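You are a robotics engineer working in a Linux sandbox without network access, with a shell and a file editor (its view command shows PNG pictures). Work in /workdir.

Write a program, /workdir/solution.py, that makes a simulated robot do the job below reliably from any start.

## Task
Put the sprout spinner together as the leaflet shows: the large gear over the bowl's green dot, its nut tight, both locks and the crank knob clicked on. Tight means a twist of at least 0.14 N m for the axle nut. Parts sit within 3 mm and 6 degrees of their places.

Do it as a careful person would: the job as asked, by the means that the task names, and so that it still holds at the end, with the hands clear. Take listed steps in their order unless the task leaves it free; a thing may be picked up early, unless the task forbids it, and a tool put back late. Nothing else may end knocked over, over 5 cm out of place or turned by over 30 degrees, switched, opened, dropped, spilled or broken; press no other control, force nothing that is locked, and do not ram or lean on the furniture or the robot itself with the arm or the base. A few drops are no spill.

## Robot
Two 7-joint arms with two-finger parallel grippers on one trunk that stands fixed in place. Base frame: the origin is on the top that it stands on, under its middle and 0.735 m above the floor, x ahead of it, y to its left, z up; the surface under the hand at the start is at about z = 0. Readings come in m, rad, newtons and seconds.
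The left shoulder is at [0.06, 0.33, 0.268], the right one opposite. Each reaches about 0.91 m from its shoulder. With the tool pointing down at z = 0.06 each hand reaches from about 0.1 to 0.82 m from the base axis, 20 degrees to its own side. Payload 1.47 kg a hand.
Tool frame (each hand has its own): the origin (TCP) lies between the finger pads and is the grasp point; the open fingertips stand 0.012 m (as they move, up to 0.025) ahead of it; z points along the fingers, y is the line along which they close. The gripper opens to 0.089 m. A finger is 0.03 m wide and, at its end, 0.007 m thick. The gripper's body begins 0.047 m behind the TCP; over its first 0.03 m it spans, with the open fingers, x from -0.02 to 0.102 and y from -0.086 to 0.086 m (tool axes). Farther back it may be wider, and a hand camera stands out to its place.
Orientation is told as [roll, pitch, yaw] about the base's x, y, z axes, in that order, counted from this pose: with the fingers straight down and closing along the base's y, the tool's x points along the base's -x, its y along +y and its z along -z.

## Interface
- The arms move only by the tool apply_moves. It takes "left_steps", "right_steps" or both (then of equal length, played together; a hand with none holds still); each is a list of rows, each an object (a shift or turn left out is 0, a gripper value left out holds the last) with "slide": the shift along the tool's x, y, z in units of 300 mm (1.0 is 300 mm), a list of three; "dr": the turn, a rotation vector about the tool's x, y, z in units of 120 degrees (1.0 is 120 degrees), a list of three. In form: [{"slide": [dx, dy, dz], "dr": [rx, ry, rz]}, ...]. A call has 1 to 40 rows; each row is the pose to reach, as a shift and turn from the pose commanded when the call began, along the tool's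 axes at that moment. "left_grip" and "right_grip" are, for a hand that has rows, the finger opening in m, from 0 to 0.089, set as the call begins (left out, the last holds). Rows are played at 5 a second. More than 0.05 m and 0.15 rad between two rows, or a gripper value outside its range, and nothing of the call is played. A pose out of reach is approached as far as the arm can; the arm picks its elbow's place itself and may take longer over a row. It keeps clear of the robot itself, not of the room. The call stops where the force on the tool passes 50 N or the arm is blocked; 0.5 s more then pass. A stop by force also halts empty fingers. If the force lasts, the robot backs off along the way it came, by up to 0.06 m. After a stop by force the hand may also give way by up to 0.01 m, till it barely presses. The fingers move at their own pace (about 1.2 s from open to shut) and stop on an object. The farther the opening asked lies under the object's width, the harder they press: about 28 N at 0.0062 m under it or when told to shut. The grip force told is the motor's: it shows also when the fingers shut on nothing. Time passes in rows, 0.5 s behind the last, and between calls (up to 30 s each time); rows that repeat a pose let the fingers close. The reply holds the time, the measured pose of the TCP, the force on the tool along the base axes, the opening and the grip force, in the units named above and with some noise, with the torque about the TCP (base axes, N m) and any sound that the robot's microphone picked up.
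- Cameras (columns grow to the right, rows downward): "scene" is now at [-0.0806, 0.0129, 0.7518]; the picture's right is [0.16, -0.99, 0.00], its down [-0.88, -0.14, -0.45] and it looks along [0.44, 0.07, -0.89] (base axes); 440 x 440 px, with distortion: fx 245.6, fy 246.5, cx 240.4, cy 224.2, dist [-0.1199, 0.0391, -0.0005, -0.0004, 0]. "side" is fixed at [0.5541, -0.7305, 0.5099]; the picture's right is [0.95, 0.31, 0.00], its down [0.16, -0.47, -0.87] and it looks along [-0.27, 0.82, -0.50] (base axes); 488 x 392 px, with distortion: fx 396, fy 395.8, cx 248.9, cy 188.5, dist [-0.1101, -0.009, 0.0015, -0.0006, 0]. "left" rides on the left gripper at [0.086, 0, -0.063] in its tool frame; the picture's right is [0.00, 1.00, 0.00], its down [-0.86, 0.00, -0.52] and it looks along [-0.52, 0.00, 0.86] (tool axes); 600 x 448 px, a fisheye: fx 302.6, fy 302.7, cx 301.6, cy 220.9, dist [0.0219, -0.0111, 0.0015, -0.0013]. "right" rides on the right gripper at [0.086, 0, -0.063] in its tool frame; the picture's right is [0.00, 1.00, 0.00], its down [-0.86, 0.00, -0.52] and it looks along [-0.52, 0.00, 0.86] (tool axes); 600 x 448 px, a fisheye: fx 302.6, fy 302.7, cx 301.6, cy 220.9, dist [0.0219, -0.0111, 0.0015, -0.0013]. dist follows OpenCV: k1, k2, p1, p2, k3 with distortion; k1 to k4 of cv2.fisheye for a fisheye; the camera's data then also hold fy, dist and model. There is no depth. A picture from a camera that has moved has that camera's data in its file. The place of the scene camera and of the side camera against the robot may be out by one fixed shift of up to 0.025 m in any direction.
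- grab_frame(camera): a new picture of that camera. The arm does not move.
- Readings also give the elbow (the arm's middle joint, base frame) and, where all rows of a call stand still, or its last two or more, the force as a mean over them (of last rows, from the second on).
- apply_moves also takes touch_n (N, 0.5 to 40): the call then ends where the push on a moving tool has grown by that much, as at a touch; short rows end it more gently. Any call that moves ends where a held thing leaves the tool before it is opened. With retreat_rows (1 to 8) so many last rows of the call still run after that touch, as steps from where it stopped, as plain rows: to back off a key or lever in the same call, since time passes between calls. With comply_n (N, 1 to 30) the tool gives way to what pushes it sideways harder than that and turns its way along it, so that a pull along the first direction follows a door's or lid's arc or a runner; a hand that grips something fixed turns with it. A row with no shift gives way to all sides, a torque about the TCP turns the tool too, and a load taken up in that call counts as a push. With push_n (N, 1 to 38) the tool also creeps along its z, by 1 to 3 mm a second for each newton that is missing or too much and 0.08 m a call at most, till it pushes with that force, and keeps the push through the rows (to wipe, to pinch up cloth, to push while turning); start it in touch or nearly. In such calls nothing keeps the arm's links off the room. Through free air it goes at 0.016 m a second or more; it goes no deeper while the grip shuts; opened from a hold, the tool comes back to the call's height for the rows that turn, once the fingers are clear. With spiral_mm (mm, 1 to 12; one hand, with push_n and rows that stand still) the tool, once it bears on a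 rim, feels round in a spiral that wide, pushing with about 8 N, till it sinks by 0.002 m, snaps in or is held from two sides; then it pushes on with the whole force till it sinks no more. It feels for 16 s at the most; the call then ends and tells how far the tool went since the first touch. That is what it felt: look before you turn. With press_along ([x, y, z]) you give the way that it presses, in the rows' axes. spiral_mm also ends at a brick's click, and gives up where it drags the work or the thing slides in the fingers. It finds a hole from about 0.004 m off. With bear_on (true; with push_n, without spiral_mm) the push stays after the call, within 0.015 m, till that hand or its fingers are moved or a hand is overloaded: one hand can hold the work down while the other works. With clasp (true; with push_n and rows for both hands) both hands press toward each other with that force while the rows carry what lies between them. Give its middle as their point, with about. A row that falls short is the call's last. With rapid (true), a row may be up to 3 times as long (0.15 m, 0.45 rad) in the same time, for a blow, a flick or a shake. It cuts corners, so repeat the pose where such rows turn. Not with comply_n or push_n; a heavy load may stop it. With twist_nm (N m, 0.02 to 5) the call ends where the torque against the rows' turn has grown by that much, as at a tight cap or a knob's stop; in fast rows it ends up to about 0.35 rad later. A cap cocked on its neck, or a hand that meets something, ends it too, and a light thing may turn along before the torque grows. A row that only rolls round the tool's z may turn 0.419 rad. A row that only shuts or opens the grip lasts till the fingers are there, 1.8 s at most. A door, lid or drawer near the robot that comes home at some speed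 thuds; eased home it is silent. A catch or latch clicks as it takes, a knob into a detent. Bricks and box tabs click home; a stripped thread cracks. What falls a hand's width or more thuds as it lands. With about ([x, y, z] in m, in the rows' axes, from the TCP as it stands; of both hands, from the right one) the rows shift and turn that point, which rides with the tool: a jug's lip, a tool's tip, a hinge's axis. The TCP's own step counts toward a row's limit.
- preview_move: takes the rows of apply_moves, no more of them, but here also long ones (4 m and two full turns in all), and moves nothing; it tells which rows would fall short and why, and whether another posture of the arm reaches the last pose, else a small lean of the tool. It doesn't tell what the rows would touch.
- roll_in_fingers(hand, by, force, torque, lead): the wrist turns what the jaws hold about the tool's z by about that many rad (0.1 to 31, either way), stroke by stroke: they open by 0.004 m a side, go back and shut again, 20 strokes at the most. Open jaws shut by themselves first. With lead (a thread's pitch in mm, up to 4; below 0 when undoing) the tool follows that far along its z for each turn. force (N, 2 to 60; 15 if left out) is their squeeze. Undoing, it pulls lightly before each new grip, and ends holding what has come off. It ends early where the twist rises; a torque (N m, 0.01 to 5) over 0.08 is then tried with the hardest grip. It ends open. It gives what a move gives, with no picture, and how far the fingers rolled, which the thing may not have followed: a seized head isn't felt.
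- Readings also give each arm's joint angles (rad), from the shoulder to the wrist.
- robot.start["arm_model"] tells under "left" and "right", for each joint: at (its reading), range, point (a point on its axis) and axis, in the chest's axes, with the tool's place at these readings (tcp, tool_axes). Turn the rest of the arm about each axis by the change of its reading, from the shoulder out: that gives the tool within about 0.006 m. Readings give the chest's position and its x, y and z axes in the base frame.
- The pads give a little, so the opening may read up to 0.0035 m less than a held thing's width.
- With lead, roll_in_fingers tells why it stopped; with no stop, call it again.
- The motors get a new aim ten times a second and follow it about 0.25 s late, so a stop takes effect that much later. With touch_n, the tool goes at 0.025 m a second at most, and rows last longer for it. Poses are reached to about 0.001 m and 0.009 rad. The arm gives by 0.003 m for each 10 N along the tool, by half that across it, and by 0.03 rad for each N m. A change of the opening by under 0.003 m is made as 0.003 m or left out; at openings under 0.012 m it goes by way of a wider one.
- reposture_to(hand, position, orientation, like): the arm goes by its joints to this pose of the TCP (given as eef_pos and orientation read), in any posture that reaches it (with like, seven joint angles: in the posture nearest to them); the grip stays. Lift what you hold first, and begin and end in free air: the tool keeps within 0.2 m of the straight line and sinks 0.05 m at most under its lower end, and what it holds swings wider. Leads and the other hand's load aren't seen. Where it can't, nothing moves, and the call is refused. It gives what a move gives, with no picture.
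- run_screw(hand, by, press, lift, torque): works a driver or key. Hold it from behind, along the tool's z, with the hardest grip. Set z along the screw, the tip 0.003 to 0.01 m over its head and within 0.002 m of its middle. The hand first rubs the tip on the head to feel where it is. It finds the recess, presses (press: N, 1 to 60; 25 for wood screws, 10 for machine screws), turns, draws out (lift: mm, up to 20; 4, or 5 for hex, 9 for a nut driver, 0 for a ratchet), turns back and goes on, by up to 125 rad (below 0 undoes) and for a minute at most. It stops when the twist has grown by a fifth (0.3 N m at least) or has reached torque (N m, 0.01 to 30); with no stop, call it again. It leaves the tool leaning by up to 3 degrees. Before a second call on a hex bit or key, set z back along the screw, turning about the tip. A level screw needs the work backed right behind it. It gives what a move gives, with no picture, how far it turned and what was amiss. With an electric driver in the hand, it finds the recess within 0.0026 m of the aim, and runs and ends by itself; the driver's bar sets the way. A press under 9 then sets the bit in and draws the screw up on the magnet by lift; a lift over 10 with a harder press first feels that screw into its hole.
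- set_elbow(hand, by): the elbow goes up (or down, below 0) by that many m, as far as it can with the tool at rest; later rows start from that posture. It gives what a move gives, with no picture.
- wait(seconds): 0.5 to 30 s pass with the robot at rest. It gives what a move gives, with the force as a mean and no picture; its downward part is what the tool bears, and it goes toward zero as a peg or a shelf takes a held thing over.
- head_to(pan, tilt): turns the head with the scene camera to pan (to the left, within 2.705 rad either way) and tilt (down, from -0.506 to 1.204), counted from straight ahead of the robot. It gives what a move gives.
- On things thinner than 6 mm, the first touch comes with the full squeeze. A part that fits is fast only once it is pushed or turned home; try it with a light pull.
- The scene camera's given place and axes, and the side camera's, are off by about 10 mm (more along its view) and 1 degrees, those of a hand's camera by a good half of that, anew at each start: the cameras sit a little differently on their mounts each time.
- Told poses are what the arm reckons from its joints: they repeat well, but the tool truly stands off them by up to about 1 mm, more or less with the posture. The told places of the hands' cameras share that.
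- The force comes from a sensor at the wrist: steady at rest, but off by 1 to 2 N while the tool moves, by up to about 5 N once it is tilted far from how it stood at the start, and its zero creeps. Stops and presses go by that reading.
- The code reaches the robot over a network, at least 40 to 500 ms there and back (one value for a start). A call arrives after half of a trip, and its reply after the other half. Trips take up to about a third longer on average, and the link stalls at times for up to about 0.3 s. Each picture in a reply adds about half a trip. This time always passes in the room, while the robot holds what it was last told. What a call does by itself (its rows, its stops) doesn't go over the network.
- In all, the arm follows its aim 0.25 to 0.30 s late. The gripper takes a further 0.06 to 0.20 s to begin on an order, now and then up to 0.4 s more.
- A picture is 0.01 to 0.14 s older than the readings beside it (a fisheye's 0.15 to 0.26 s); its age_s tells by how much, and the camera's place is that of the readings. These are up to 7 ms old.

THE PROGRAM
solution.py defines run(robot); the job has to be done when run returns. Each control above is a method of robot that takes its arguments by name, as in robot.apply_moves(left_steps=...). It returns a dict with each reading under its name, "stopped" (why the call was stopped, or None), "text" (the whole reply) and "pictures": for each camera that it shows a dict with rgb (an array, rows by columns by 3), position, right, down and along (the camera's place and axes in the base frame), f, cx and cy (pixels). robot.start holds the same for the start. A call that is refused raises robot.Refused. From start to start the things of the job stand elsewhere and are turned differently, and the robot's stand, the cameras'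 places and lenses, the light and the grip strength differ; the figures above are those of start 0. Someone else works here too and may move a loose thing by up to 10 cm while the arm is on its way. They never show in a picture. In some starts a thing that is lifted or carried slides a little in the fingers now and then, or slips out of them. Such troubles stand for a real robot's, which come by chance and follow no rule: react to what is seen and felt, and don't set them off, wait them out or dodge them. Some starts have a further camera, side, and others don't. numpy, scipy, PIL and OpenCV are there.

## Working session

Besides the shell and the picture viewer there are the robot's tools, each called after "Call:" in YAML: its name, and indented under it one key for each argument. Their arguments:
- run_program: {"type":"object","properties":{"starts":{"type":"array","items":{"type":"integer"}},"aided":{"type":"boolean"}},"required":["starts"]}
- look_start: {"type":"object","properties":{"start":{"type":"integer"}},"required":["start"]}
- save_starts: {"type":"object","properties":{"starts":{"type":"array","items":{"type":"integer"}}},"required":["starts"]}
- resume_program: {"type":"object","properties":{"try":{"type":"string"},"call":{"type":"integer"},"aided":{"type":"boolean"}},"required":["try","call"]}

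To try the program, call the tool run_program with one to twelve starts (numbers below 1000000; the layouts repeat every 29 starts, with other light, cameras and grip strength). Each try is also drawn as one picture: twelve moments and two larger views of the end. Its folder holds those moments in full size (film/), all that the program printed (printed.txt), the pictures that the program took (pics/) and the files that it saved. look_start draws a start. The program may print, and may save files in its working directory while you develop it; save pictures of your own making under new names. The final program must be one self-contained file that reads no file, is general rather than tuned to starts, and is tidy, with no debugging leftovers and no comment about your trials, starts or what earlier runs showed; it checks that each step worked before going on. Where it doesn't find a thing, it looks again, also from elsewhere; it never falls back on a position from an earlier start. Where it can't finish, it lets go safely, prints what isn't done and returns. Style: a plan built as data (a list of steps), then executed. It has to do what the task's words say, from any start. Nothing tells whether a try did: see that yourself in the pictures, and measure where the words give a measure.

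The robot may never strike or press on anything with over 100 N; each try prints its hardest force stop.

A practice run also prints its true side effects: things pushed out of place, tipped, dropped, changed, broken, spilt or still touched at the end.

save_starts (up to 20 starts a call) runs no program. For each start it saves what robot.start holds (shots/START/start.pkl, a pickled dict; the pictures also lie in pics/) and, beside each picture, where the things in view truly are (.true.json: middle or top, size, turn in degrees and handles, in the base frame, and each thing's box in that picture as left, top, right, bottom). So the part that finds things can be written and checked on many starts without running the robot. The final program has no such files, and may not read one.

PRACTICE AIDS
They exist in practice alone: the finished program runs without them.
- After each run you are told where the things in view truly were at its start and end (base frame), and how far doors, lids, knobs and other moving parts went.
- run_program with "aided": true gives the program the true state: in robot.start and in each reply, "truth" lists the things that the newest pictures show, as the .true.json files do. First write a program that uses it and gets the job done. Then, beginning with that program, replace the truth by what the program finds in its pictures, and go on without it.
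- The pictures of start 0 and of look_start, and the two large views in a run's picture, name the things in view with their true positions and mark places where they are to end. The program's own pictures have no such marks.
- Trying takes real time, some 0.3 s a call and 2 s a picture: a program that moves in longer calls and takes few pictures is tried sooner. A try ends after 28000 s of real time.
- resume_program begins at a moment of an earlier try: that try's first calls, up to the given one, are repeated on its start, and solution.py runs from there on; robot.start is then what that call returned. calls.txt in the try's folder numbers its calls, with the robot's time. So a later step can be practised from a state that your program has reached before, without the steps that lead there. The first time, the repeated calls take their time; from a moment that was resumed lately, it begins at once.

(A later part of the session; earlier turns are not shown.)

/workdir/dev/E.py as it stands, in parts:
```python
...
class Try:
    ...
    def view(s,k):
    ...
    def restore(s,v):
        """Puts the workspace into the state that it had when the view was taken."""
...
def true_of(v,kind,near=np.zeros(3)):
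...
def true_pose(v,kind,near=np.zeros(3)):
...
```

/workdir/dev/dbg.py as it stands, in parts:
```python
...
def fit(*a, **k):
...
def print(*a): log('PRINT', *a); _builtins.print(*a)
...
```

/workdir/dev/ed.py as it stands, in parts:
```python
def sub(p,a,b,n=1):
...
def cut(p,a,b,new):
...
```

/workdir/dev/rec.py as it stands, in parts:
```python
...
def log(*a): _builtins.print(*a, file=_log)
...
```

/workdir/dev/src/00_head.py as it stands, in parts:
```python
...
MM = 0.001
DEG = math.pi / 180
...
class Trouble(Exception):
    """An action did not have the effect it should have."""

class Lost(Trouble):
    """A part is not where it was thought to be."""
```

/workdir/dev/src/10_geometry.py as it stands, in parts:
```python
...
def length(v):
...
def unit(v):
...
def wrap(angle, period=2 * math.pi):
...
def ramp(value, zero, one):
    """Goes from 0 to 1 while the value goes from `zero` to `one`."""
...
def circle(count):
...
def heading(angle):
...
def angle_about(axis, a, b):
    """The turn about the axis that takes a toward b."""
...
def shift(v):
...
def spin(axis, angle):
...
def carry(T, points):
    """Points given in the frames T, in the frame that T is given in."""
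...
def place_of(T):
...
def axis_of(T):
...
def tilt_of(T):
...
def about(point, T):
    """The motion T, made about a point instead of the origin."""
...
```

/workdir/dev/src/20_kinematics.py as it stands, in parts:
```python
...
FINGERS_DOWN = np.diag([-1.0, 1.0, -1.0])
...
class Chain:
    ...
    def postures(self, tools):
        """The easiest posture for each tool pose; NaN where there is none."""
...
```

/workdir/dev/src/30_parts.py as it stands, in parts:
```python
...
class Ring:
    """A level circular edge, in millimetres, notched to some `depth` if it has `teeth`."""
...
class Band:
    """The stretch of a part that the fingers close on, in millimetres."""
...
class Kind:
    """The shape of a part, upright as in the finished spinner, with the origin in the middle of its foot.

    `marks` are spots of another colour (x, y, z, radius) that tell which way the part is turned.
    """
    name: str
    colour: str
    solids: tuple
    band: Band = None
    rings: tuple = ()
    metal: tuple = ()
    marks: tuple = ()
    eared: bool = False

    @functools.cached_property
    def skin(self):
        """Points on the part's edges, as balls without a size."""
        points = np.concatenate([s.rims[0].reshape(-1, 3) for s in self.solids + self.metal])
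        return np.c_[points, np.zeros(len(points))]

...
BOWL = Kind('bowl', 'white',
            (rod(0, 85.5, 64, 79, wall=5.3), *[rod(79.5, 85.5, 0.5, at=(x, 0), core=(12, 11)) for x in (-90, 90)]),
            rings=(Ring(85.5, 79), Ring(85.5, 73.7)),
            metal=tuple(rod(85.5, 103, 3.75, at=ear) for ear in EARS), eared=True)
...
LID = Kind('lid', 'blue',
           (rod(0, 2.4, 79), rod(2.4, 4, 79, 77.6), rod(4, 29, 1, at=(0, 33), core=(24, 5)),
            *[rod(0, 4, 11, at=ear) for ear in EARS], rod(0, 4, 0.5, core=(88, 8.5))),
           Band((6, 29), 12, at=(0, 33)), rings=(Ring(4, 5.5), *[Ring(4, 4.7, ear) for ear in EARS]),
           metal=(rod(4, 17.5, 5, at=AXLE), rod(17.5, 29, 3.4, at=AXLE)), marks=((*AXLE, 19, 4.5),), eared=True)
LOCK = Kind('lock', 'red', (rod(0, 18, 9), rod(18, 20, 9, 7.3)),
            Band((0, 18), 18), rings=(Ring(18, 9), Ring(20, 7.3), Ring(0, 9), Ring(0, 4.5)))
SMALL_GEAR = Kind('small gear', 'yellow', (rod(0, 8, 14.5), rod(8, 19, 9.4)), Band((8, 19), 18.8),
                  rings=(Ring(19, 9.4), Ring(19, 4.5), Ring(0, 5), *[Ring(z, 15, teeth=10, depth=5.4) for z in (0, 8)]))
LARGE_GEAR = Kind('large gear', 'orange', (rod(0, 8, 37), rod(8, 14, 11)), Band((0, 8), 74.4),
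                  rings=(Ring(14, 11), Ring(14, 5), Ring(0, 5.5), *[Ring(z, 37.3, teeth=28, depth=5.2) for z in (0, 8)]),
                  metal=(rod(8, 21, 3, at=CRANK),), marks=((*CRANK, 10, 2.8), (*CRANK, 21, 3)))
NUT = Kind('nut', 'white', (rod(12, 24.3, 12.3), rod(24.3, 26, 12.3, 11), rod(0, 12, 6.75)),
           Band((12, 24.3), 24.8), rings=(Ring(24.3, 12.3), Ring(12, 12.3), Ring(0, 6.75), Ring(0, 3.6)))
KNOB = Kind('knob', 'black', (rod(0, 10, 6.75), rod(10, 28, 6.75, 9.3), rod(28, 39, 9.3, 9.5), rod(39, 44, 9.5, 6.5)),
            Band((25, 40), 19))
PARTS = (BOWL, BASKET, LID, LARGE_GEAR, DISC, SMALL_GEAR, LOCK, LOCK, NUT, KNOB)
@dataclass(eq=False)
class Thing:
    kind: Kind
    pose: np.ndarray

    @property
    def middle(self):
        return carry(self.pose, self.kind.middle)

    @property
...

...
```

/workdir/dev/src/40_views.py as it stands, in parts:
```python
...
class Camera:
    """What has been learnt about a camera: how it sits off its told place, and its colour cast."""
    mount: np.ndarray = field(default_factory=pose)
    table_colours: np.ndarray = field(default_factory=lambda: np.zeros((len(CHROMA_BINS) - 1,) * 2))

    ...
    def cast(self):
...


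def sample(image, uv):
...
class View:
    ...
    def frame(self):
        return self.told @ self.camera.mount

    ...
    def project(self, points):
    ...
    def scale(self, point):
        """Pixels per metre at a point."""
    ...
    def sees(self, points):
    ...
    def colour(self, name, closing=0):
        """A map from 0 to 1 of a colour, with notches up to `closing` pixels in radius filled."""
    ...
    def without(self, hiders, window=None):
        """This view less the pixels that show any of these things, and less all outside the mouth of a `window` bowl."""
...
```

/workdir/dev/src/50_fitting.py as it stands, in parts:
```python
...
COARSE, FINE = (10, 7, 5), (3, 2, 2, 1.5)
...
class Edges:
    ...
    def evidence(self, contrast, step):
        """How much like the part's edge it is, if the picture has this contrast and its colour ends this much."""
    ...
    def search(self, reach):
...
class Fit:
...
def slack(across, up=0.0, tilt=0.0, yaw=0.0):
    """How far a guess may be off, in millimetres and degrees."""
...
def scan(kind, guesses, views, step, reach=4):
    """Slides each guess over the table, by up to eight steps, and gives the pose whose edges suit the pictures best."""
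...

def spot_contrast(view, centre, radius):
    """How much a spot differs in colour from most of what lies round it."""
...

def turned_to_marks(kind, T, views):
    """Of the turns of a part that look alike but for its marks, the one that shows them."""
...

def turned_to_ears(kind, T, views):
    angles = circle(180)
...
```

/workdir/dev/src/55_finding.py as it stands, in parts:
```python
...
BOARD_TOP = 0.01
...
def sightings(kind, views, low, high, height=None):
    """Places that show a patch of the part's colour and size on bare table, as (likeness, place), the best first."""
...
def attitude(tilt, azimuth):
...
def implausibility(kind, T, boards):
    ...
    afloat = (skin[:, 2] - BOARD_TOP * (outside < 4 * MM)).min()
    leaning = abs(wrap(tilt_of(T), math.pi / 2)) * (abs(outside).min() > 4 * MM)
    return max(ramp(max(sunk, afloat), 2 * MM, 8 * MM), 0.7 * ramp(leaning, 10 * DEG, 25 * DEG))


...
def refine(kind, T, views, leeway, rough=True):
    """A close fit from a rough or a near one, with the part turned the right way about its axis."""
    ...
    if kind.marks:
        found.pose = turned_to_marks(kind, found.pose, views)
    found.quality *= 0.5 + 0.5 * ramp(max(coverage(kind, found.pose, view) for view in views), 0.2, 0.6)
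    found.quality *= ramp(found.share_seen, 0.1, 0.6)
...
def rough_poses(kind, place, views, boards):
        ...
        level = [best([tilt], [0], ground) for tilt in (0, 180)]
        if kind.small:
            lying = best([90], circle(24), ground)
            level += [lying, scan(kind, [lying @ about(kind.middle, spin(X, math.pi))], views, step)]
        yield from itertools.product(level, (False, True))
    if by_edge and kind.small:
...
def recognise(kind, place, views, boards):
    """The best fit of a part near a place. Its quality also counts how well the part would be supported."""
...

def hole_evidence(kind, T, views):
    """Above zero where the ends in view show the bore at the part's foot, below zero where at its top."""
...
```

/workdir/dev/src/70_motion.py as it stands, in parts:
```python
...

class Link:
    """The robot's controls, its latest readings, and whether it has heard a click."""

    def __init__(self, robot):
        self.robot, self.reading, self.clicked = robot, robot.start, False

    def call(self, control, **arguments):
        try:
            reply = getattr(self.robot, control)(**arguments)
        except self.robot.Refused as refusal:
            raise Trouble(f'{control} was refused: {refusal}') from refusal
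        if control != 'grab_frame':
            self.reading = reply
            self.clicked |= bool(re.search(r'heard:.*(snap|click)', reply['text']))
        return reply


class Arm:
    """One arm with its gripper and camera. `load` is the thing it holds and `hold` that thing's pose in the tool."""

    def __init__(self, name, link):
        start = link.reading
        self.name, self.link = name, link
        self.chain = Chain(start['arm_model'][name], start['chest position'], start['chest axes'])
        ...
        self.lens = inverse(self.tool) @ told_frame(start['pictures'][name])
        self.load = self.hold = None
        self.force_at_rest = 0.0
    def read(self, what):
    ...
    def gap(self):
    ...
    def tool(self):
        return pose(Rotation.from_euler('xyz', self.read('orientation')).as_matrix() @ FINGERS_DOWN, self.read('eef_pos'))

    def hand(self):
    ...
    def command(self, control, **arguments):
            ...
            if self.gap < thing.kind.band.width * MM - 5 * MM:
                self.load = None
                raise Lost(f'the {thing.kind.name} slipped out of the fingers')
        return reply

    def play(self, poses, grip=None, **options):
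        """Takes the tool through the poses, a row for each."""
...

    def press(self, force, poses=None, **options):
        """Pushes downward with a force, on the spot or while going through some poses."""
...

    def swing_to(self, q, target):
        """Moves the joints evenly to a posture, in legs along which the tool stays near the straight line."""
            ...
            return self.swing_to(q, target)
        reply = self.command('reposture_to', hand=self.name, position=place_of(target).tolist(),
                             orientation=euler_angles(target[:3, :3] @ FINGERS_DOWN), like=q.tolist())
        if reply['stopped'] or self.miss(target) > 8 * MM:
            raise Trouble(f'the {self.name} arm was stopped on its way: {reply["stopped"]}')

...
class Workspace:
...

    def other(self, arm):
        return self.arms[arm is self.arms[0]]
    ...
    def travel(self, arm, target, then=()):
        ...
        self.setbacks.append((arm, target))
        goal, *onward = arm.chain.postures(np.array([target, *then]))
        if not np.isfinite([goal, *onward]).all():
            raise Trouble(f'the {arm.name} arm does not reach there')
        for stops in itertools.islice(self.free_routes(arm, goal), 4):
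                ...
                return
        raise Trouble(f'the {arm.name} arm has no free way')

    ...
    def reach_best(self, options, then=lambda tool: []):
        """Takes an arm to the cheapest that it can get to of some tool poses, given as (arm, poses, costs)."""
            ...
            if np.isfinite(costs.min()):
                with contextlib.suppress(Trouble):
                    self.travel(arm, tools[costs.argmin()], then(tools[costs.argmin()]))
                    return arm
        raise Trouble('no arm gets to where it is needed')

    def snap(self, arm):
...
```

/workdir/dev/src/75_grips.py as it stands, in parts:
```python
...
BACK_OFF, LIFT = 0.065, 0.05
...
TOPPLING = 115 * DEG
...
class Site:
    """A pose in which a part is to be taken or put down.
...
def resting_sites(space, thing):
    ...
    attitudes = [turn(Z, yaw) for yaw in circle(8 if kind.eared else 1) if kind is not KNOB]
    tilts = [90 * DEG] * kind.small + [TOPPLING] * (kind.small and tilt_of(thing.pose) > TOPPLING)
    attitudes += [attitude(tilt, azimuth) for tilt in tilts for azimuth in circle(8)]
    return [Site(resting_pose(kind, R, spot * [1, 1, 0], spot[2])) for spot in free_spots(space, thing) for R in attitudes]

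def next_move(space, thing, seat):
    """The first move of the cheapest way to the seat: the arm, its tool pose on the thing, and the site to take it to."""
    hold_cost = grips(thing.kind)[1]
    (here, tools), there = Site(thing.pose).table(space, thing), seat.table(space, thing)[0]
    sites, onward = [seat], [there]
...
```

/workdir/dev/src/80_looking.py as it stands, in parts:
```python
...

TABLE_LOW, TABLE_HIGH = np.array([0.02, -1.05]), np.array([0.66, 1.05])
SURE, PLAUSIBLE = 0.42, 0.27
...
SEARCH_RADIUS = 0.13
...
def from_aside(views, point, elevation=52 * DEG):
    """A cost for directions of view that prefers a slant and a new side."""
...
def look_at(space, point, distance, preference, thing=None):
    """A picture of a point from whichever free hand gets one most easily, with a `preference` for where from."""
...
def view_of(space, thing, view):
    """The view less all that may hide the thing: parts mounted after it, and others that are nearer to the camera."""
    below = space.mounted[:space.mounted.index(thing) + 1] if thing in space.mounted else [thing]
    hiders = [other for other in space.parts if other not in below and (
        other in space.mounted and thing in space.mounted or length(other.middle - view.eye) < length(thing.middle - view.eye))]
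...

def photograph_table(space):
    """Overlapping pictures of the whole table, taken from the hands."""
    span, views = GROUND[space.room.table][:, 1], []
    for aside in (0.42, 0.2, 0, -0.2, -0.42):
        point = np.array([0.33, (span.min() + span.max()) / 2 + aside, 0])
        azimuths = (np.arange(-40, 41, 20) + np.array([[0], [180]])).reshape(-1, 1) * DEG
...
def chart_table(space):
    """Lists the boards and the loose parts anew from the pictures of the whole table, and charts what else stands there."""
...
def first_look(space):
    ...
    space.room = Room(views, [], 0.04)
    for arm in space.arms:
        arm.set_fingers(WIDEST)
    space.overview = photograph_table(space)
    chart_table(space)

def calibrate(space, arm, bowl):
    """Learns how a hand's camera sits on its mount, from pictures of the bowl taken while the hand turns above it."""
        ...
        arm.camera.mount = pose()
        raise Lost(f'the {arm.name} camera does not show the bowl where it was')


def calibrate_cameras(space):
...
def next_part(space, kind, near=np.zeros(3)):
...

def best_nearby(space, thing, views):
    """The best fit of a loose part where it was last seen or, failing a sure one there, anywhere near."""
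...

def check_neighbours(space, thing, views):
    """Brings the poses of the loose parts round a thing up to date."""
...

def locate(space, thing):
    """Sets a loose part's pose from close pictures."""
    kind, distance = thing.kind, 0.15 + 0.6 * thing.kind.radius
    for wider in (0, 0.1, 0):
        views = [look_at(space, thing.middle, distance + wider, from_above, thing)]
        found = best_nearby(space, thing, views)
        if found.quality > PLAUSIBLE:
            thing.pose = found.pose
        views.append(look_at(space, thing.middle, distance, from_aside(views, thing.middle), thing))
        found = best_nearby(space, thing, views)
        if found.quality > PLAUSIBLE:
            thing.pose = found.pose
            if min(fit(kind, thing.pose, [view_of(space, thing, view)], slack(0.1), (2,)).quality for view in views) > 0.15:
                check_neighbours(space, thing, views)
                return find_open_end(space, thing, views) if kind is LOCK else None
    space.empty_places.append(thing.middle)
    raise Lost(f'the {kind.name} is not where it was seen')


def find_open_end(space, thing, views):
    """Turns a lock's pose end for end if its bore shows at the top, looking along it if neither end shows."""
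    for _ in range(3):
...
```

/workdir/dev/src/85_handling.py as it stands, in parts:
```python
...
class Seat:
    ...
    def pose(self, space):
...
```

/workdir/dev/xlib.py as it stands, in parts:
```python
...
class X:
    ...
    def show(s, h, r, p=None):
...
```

```bash
cd /workdir/dev; cat > t56.py <<'E'
from E import *
for name in ('022_12','022_0','022_1','022_3'):
    t=Try(name)
    for k,c,tag in t.calls:
        if tag not in('find_crank_pin','inspect','locate'): continue
        v=t.view(k); w=t.restore(v)
        if not any(x.kind is LID for x in w.mounted): continue
        tr=true_of(v,LARGE_GEAR)
        if not tr or tr['foot_top_z'][0]<.08: continue
        T=true_pose(v,LARGE_GEAR)
        if length(v.project(place_of(T))-[300,220])>100 or length(v.eye-place_of(T))>.25: continue
        g=next(x for x in w.parts if x.kind is LARGE_GEAR)
        if g not in w.mounted: g.pose=T; w.mounted.append(g)
        u=view_of(w,g,v); T=fit(LARGE_GEAR,T,[u],slack(2,.1,.1,2),(3,*FINE)).pose
        s=np.array([[spot_contrast(u,carry(o,m[:3]),m[3]) for m in np.array(LARGE_GEAR.marks)*MM] for o in T@spin(Z,circle(28))])
        tot=s.sum(1); d=unit(v.eye-place_of(T))
        print(name,k,tag[:4],f'elev {np.arcsin(d[2])/DEG:.0f} side {d@T[:3,0]:.2f} true',s[0].round(2),'adj',tot[[1,-1]].round(2),'other',tot[2:-1].max().round(2),tot[2:-1].argmax()+2,'top other',s[1:,1].max().round(2))
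E
python t56.py
```

```text
022_12 365 insp elev 89 side -0.00 true [0.72 1.06] adj [0.27 0.89] other 0.21 2 top other 0.59
022_12 367 insp elev 45 side -0.68 true [0.99 1.02] adj [0.62 1.1 ] other 0.84 23 top other 0.74
022_12 400 insp elev 89 side -0.02 true [0.85 1.1 ] adj [0.31 0.75] other 0.94 24 top other 0.53
022_12 402 insp elev 49 side -0.66 true [0. 0.] adj [0. 0.] other 1.14 3 top other 0.57
022_12 404 find elev 58 side -0.50 true [0. 0.] adj [0. 0.] other 1.2 26 top other 0.83
022_12 406 find elev 44 side -0.14 true [0. 0.] adj [0. 0.] other 0.58 22 top other 0.0
022_12 457 loca elev 83 side 0.12 true [0.   1.21] adj [0.18 0.  ] other 1.13 23 top other 0.49
022_12 459 loca elev 52 side -0.39 true [0. 0.] adj [0. 0.] other 0.62 19 top other 0.45
022_12 494 loca elev 82 side 0.14 true [0. 0.] adj [0.32 0.  ] other 0.4 18 top other 0.32
022_12 496 loca elev 52 side -0.38 true [0. 0.] adj [0. 0.] other 0.66 19 top other 0.41
022_12 531 loca elev 80 side 0.15 true [0. 0.] adj [0.43 0.  ] other 0.58 15 top other 0.49
022_12 535 loca elev 43 side 0.68 true [0.84 1.42] adj [0.38 0.  ] other 0.94 19 top other 0.91
022_12 574 loca elev 81 side 0.14 true [0. 0.] adj [0.7 0. ] other 0.66 6 top other 0.38
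022_12 578 loca elev 43 side 0.68 true [0.83 1.19] adj [0.3 0. ] other 0.91 19 top other 0.88
022_0 322 insp elev 76 side -0.10 true [0.86 0.59] adj [0.96 0.41] other 0.64 6 top other 0.58
022_0 325 insp elev 59 side -0.31 true [1.2  0.99] adj [1.18 1.03] other 0.9 4 top other 0.86
022_0 382 insp elev 88 side -0.03 true [1.06 1.21] adj [0.62 0.49] other 0.79 12 top other 0.43
022_0 386 insp elev 50 side 0.62 true [0.88 1.18] adj [0.94 0.43] other 0.71 11 top other 0.49
022_0 388 find elev 60 side 0.41 true [0.52 1.04] adj [1.77 0.88] other 0.96 22 top other 1.15
022_0 390 find elev 45 side -0.28 true [1.27 1.06] adj [1.04 0.65] other 1.17 12 top other 0.67
022_0 456 insp elev 82 side 0.15 true [0. 0.] adj [0. 0.] other 0.61 12 top other 0.34
022_0 459 insp elev 55 side -0.29 true [0. 0.] adj [0.44 0.  ] other 1.2 12 top other 0.83
022_1 311 insp elev 89 side 0.01 true [1.21 1.85] adj [0.62 0.44] other 0.19 26 top other 0.27
022_1 313 insp elev 46 side -0.19 true [0.95 1.59] adj [0.66 1.08] other 0.85 8 top other 0.78
022_1 366 insp elev 88 side 0.03 true [1.19 1.64] adj [0.61 0.42] other 0.97 12 top other 0.36
022_1 368 insp elev 51 side -0.16 true [0.95 1.53] adj [0.77 1.2 ] other 1.06 2 top other 0.91
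022_1 370 find elev 88 side 0.02 true [1.17 1.7 ] adj [0.63 0.37] other 0.87 12 top other 0.29
022_1 373 find elev 46 side -0.18 true [0.77 1.5 ] adj [0.51 1.12] other 0.81 9 top other 0.78
022_1 421 insp elev 84 side 0.11 true [0. 0.] adj [0. 0.] other 0.88 11 top other 0.4
022_1 424 insp elev 53 side -0.05 true [0. 0.] adj [0. 0.] other 1.06 12 top other 0.88
022_3 340 insp elev 87 side 0.06 true [1.21 1.62] adj [0.61 0.55] other 0.31 2 top other 0.35
022_3 343 insp elev 46 side -0.27 true [0.81 0.37] adj [0.45 1.09] other 1.22 10 top other 1.17
022_3 410 insp elev 89 side -0.02 true [1.06 1.78] adj [0.45 0.74] other 0.53 18 top other 0.36
022_3 415 insp elev 48 side -0.60 true [0. 0.] adj [0.   0.45] other 0.83 15 top other 0.61
022_3 419 find elev 89 side -0.02 true [0.95 1.75] adj [0.45 0.76] other 0.54 17 top other 0.35
022_3 423 find elev 43 side -0.73 true [0. 0.] adj [0. 0.] other 0.52 16 top other 0.39
022_3 459 insp elev 84 side 0.11 true [0. 0.] adj [0. 0.] other 0.67 18 top other 0.33
022_3 464 insp elev 48 side 0.60 true [0. 0.] adj [0. 0.] other 1.48 15 top other 0.91
```

```bash
cd /workdir/dev; cat > t57.py <<'E'
from E import *
def spot(view,kind,centre,radius):
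    around=heading(circle(12))[:,:2]*radius*view.scale(centre)
    inner,outer=(sample(view.colour(kind.colour),view.project(centre)+k*around) for k in (0.5,1.8))
    return view.sees(centre)[0]*(1-inner.mean())*np.percentile(outer,35)
for name in ('022_12','022_0','022_1','022_3'):
    t=Try(name)
    for k,c,tag in t.calls:
        if tag not in('find_crank_pin','inspect','locate'): continue
        v=t.view(k); w=t.restore(v)
        if not any(x.kind is LID for x in w.mounted): continue
        tr=true_of(v,LARGE_GEAR)
        if not tr or tr['foot_top_z'][0]<.08: continue
        T=true_pose(v,LARGE_GEAR)
        if length(v.project(place_of(T))-[300,220])>100 or length(v.eye-place_of(T))>.25: continue
        g=next(x for x in w.parts if x.kind is LARGE_GEAR); d=unit(v.eye-place_of(T))
        if d[2]<.84: continue
        if g not in w.mounted: g.pose=T; w.mounted.append(g)
        u=view_of(w,g,v); T=fit(LARGE_GEAR,T,[u],slack(2,.1,.1,2),(3,*FINE)).pose
        s=np.array([spot(u,LARGE_GEAR,carry(o,[.025,0,.021]),.003) for o in T@spin(Z,circle(28))])
        print(name,k,tag[:4],f'elev {np.arcsin(d[2])/DEG:.0f} side {d@T[:3,0]:.2f} true',s[0].round(2),'adj',s[[1,-1]].round(2),'other',s[2:-1].max().round(2),s[2:-1].argmax()+2)
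E
python t57.py
```

```text
022_12 365 insp elev 88 side -0.00 true 1.0 adj [0.04 0.01] other 0.19 5
022_12 400 insp elev 89 side -0.02 true 1.0 adj [0.   0.01] other 0.18 13
022_12 404 find elev 59 side -0.50 true 0.0 adj [0. 0.] other 0.08 7
022_12 457 loca elev 83 side 0.12 true 0.8 adj [0.13 0.  ] other 0.18 16
022_12 494 loca elev 82 side 0.14 true 0.0 adj [0.23 0.  ] other 0.18 2
022_12 531 loca elev 80 side 0.16 true 0.0 adj [0.05 0.  ] other 0.12 3
022_12 574 loca elev 80 side 0.15 true 0.0 adj [0.01 0.  ] other 0.1 7
022_0 322 insp elev 76 side -0.10 true 0.0 adj [0. 0.] other 0.1 20
022_0 325 insp elev 59 side -0.31 true 0.0 adj [0. 0.] other 0.15 9
022_0 382 insp elev 88 side -0.03 true 0.85 adj [0.01 0.  ] other 0.17 19
022_0 388 find elev 60 side 0.41 true 0.99 adj [0.01 0.  ] other 0.01 23
022_0 456 insp elev 81 side 0.15 true 0.0 adj [0. 0.] other 0.0 18
022_1 311 insp elev 89 side 0.01 true 0.76 adj [0.01 0.  ] other 0.01 26
022_1 366 insp elev 88 side 0.03 true 0.49 adj [0.03 0.  ] other 0.07 25
022_1 370 find elev 88 side 0.02 true 0.37 adj [0.02 0.  ] other 0.11 25
022_1 421 insp elev 83 side 0.11 true 0.0 adj [0. 0.] other 0.0 2
022_3 340 insp elev 86 side 0.07 true 0.99 adj [0.12 0.16] other 0.0 2
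022_3 410 insp elev 89 side -0.02 true 1.0 adj [0.01 0.07] other 0.0 2
022_3 419 find elev 89 side -0.02 true 1.0 adj [0.02 0.04] other 0.02 4
022_3 459 insp elev 83 side 0.11 true 0.0 adj [0. 0.] other 0.0 2
```

```bash
cd /workdir/dev; cp -r src src_022; cat ed.py; cat > e1.py <<'E'
from ed import *
sub('src/00_head.py','''class Lost(Trouble):''','''class Blocked(Trouble):
    """An arm does not get to a pose."""


class Lost(Trouble):''')
# parts
p='src/30_parts.py'
sub(p,'''    `marks` are spots of another colour (x, y, z, radius) that tell which way the part is turned.
''','''    `marks` are spots of another colour (x, y, z, radius) that tell which way the part is turned. `lying` are the tilts,
    in degrees, at which it can rest on its side.
''')
sub(p,'''    eared: bool = False
''','''    lying: tuple = ()
    eared: bool = False
''')
sub(p,"Ring(0, 9), Ring(0, 4.5)))","Ring(0, 9), Ring(0, 4.5)), lying=(90,))")
sub(p,"Band((8, 19), 18.8),\n","Band((8, 19), 18.8), lying=(112,),\n")
sub(p,"Ring(0, 6.75), Ring(0, 3.6)))","Ring(0, 6.75), Ring(0, 3.6)), lying=(90, 65))")
sub(p,"Band((25, 40), 19))","Band((25, 40), 19), lying=(90,))")
sub(p,'''class Thing:
    kind: Kind
    pose: np.ndarray
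''','''class Thing:
    """A part or a fixture at its pose. That of a part that has `fallen` is only a guess."""
    kind: Kind
    pose: np.ndarray
    fallen: bool = False
''')
# views
p='src/40_views.py'
sub(p,'''    """What has been learnt about a camera: how it sits off its told place, and its colour cast."""
    mount: np.ndarray = field(default_factory=pose)
''','''    """What has been learnt about a camera: how it sits on its mount, how far its hand stands off the told place, and
    its colour cast."""
    mount: np.ndarray = field(default_factory=pose)
    offset: np.ndarray = field(default_factory=lambda: np.zeros(3))
''')
sub(p,"return self.told @ self.camera.mount","return shift(self.camera.offset) @ self.told @ self.camera.mount")
# marks
p='src/50_fitting.py'
cut(p,'def spot_contrast','def turned_to_ears','''def spot_evidence(view, colour, centre, radius):
    """How much a spot stands out from most of what lies round it, the more so if it is a gap in the given colour."""
    rings = view.project(centre) + np.array([0.35, 1.9])[:, None, None] * heading(circle(12))[:, :2] * radius * view.scale(centre)
    (inner, outer), (gap, around) = sample(view.smooth, rings), sample(view.colour(colour), rings)
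    contrast = np.percentile(length(np.log((inner.mean(0) + 20) / (outer + 20))), 35)
    return view.sees(centre)[0] * (contrast + (1 - gap.mean()) * np.percentile(around, 35))


def mark_evidence(kind, T, views):
    """The turns of a part that look alike but for its marks, and how well the marks show for each."""
    options = T @ spin(Z, circle(kind.teeth or 2))
    return options, np.array([sum(spot_evidence(view, kind.colour, carry(option, mark[:3]), mark[3])
                                  for view in views for mark in np.array(kind.marks) * MM) for option in options])


''')
p='src/55_finding.py'
sub(p,'''        found.pose = turned_to_marks(kind, found.pose, views)
''','''        options, evidence = mark_evidence(kind, found.pose, views)
        found.pose = options[evidence.argmax()]
''')
sub(p,'''    leaning = abs(wrap(tilt_of(T), math.pi / 2)) * (abs(outside).min() > 4 * MM)
    return max(ramp(max(sunk, afloat), 2 * MM, 8 * MM), 0.7 * ramp(leaning, 10 * DEG, 25 * DEG))
''','''    leaning = abs(tilt_of(T) / DEG - np.array([0, 180, *kind.lying])).min() * (abs(outside).min() > 4 * MM)
    return max(ramp(sunk, 1 * MM, 3.5 * MM), ramp(afloat, 1.5 * MM, 7 * MM), 0.7 * ramp(leaning, 8, 25))
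''')
sub(p,'''        if kind.small:
            lying = best([90], circle(24), ground)
            level += [lying, scan(kind, [lying @ about(kind.middle, spin(X, math.pi))], views, step)]
''','''        for tilt in kind.lying:
            lying = best([tilt], circle(24), ground)
            level += [lying, best([tilt], [angle_about(Z, -X, axis_of(lying))], ground)]
''')
sub(p,'''def hole_evidence''','''def recognise_aloft(kind, centre, views):
    """The best fit of a part that may lie in any way in or on the spinner, from two views or more."""
    seen = [sighting for height in np.arange(0.04, 0.135, 0.006)
            for sighting in sightings(kind, views, centre - 0.12, centre + 0.12, height)[:1]]
    places = [place for _, place in sorted(seen, key=lambda sighting: -sighting[0])[:2 if kind.small else 8:1 if kind.small else 3]]
    tilts = [0, 45, 135, 180, *kind.lying] if kind.small else [0, 12, 25, 40]
    guesses = [scan(kind, [shift(place) @ pose(attitude(tilt * DEG, azimuth)) @ shift(-kind.middle)
                           for azimuth in circle(16 if tilt % 180 else 1)], views, (1.2 if kind.small else 2.5) * MM)
               for place in places for tilt in tilts]
    return max([refine(kind, guess, views, slack(3, 5, 12, 10)) for guess in guesses] + [Fit(pose())],
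               key=lambda found: found.quality)


def hole_evidence''')
# motion
p='src/70_motion.py'
cut(p,'class Link:','class Arm:','''class Link:
    """The robot's controls, its latest readings, and how many parts it has heard click on and not pop off again."""

    def __init__(self, robot):
        self.robot, self.reading, self.clicks = robot, robot.start, 0

    def call(self, control, **arguments):
        try:
            reply = getattr(self.robot, control)(**arguments)
        except self.robot.Refused as refusal:
            raise Blocked(f'{control} was refused: {refusal}') from refusal
        if control != 'grab_frame':
            self.reading = reply
        sounds = ' '.join(re.findall(r'heard:(.*)', reply['text']))
        self.clicks = max(self.clicks + bool(re.search('snap|click', sounds)) - ('pop' in sounds), 0)
        return reply


''')
sub(p,'''    """One arm with its gripper and camera. `load` is the thing it holds and `hold` that thing's pose in the tool."""
''','''    """One arm with its gripper and camera.

    `load` is the thing it holds, `hold` that thing's pose in the tool, and `grip` the tool pose on it that was planned.
    """
''')
sub(p,"self.load = self.hold = None","self.load = self.hold = self.grip = None")
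sub(p,'''        return pose(Rotation.from_euler('xyz', self.read('orientation')).as_matrix() @ FINGERS_DOWN, self.read('eef_pos'))
''','''        turned = Rotation.from_euler('xyz', self.read('orientation')).as_matrix()
        return pose(turned @ FINGERS_DOWN, self.read('eef_pos') + self.camera.offset)
''')
sub(p,'''                self.load = None
                raise Lost(f'the {thing.kind.name} slipped out of the fingers')
''','''                self.load, thing.pose, thing.fallen = None, shift(-thing.bottom * Z) @ thing.pose, True
                raise Trouble(f'the {thing.kind.name} slipped out of the fingers')
''')
cut(p,'    def press(self','    def swing_to','''    def press(self, force, poses=None, lean=np.zeros(3), **options):
        """Pushes downward with a force, on the spot or while going through some poses."""
        return self.play(poses or [self.tool] * 6, push_n=float(np.clip(force + self.force_at_rest, 1, 38)),
                         press_along=(unit(lean - Z) @ self.tool[:3, :3]).tolist(), **options)

''')
sub(p,"position=place_of(target).tolist(),","position=(place_of(target) - self.camera.offset).tolist(),")
sub(p,"raise Trouble(f'the {self.name} arm was stopped","raise Blocked(f'the {self.name} arm was stopped")
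sub(p,"raise Trouble(f'the {arm.name} arm does not reach there')","raise Blocked(f'the {arm.name} arm does not reach there')")
sub(p,"raise Trouble(f'the {arm.name} arm has no free way')","raise Blocked(f'the {arm.name} arm has no free way')")
sub(p,"with contextlib.suppress(Trouble):","with contextlib.suppress(Blocked):")
sub(p,"raise Trouble('no arm gets","raise Blocked('no arm gets")
sub(p,'''    def other(self, arm):''','''    def on_spinner(self, thing):
        return bool(self.mounted) and thing.middle[2] > 0.03 and length((thing.middle - self.mounted[0].middle)[:2]) < 0.115

    def other(self, arm):''')
sub(p,'''        goal, *onward = arm.chain.postures(np.array([target, *then]))
''','''        goal, *onward = arm.chain.postures(np.array([target, *then]))
''')
# grips
p='src/75_grips.py'
sub(p,'''    tilts = [90 * DEG] * kind.small + [TOPPLING] * (kind.small and tilt_of(thing.pose) > TOPPLING)
''','''    tilts = [tilt * DEG for tilt in kind.lying[:1]] + [TOPPLING] * (kind in (LOCK, NUT, KNOB) and tilt_of(thing.pose) > TOPPLING)
''')
sub(p,'''def next_move(space''','''def present_site(space, thing):
    """The site where a thing is now, with a lift that takes it clear of the spinner if it is on or in that."""
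    return Site(thing.pose, max(0.135 - thing.bottom, 0.03) if space.on_spinner(thing) else LIFT)


def next_move(space''')
sub(p,"Site(thing.pose).table(space, thing)","present_site(space, thing).table(space, thing)")
# looking
p='src/80_looking.py'
sub(p,"np.array([0.02, -1.05])","np.array([-0.06, -1.05])")
sub(p,'''    below = space.mounted[:space.mounted.index(thing) + 1] if thing in space.mounted else [thing]
''','''    below = space.mounted * space.on_spinner(thing) + [thing]
    below = below[:below.index(thing) + 1]
''')
sub(p,'''def photograph_table(space):
    """Overlapping pictures of the whole table, taken from the hands."""''','''def photograph_table(space, ahead=0.33):
    """Overlapping pictures of the whole table, taken from the hands along a line some way ahead of the robot."""''')
sub(p,"np.array([0.33, (span","np.array([ahead, (span")
sub(p,'''        with contextlib.suppress(Trouble):
            views.append(space.snap(space.reach_best(options)))''','''        with contextlib.suppress(Blocked):
            views.append(space.snap(space.reach_best(options)))''')
sub(p,'''        with contextlib.suppress(Trouble):
            views.append(space.snap(space.reach_best([(arm''','''        with contextlib.suppress(Blocked):
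            views.append(space.snap(space.reach_best([(arm''')
sub(p,'''does not show the bowl where it was')
''','''does not show the bowl where it was')
    return place_of(fit(BOWL, bowl.pose, views, slack(8, 0, 0, 5), FINE).pose)
''')
sub(p,'''    for arm in space.arms:
        calibrate(space, arm, next_part(space, BOWL))
    chart_table(space)
''','''    """Calibrates both hands, and shifts their told places so that they agree on where the bowl is."""
    places = np.array([calibrate(space, arm, next_part(space, BOWL)) for arm in space.arms])
    if length(places[0] - places[1]) > 6 * MM:
        raise Lost('the hands do not agree on where the bowl is')
    for arm, place in zip(space.arms, places):
        arm.camera.offset = places.mean(0) - place
    chart_table(space)
''')
cut(p,'def best_nearby','def check_neighbours','''def fits_nearby(space, thing, views):
    """Fits of a loose part: where it was last seen, anywhere near on the table, and then in or on the spinner."""
    kind, middle = thing.kind, thing.middle
    if thing.bottom > 3 * BOARD_TOP or space.on_spinner(thing):
        yield refine(kind, thing.pose, [view_of(space, thing, view) for view in views], slack(3, 4, 8, 10))
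    others = [other for other in space.parts if other is not thing]
    table = [view.without([other for other in others if other.kind is kind or other in space.mounted[:1] and kind.colour == 'white'
                           or length(other.middle - view.eye) < length(middle * [1, 1, 0] - view.eye) - kind.middle[2]])
             for view in views]
    level = min(middle[2], BOARD_TOP + kind.extent) + 3 * MM if kind.height < 0.05 else None
    places = [place for _, place in sightings(kind, table, middle - SEARCH_RADIUS, middle + SEARCH_RADIUS, level)[:3]]
    places.sort(key=lambda place: length(place - middle))
    if not places or length((places[0] - middle)[:2]) > 5 * MM:
        places.insert(0, middle)
    for place in places:
        yield recognise(kind, place, table, space.boards)
    if len(views) > 1 and space.mounted and length((middle - space.mounted[0].middle)[:2]) < 0.1 + SEARCH_RADIUS:
        hiders = [other for other in others if other.kind is kind or other not in space.mounted]
        yield recognise_aloft(kind, space.mounted[0].middle, [view.without(hiders) for view in views])


def best_nearby(space, thing, views):
    """The first sure fit of a loose part or, failing one, the best."""
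    best = Fit(thing.pose)
    for found in fits_nearby(space, thing, views):
        best = max(best, found, key=lambda other: other.quality)
        if best.quality > SURE:
            break
    return best


''')
cut(p,'def locate(','def find_open_end','''def locate(space, thing):
    """Sets a loose part's pose from close pictures, looking from farther off while it does not show."""
    kind, distance = thing.kind, 0.15 + 0.6 * thing.kind.radius
    for wider in (0.14 * thing.fallen, 0.1, 0):
        views = []
        for _ in range(2):
            preference = from_aside(views, thing.middle) if views else from_above
            views.append(look_at(space, thing.middle, distance + wider, preference, thing))
            found = best_nearby(space, thing, views)
            if found.quality > PLAUSIBLE:
                thing.pose, wider = found.pose, 0
        agreed = min(fit(kind, thing.pose, [view_of(space, thing, view)], slack(0.5, 0.5), (2, 2)).quality for view in views) > 0.18
        if found.quality > PLAUSIBLE and agreed and not thing.fallen:
            check_neighbours(space, thing, views)
            return find_open_end(space, thing, views) if kind is LOCK else None
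        thing.fallen = False
    space.empty_places.append(thing.middle)
    raise Lost(f'the {kind.name} is not where it was seen')


''')
E
python e1.py && python -c "import S"
```

```text
def sub(p,a,b,n=1):
    p='/workdir/dev/'+p; s=open(p).read(); assert s.count(a)>=1,(p,a); open(p,'w').write(s.replace(a,b) if n==0 else s.replace(a,b,n))
def cut(p,a,b,new):
    p='/workdir/dev/'+p; s=open(p).read(); i=s.index(a); j=s.index(b,i+1) if b else len(s); open(p,'w').write(s[:i]+new+s[j:])
```

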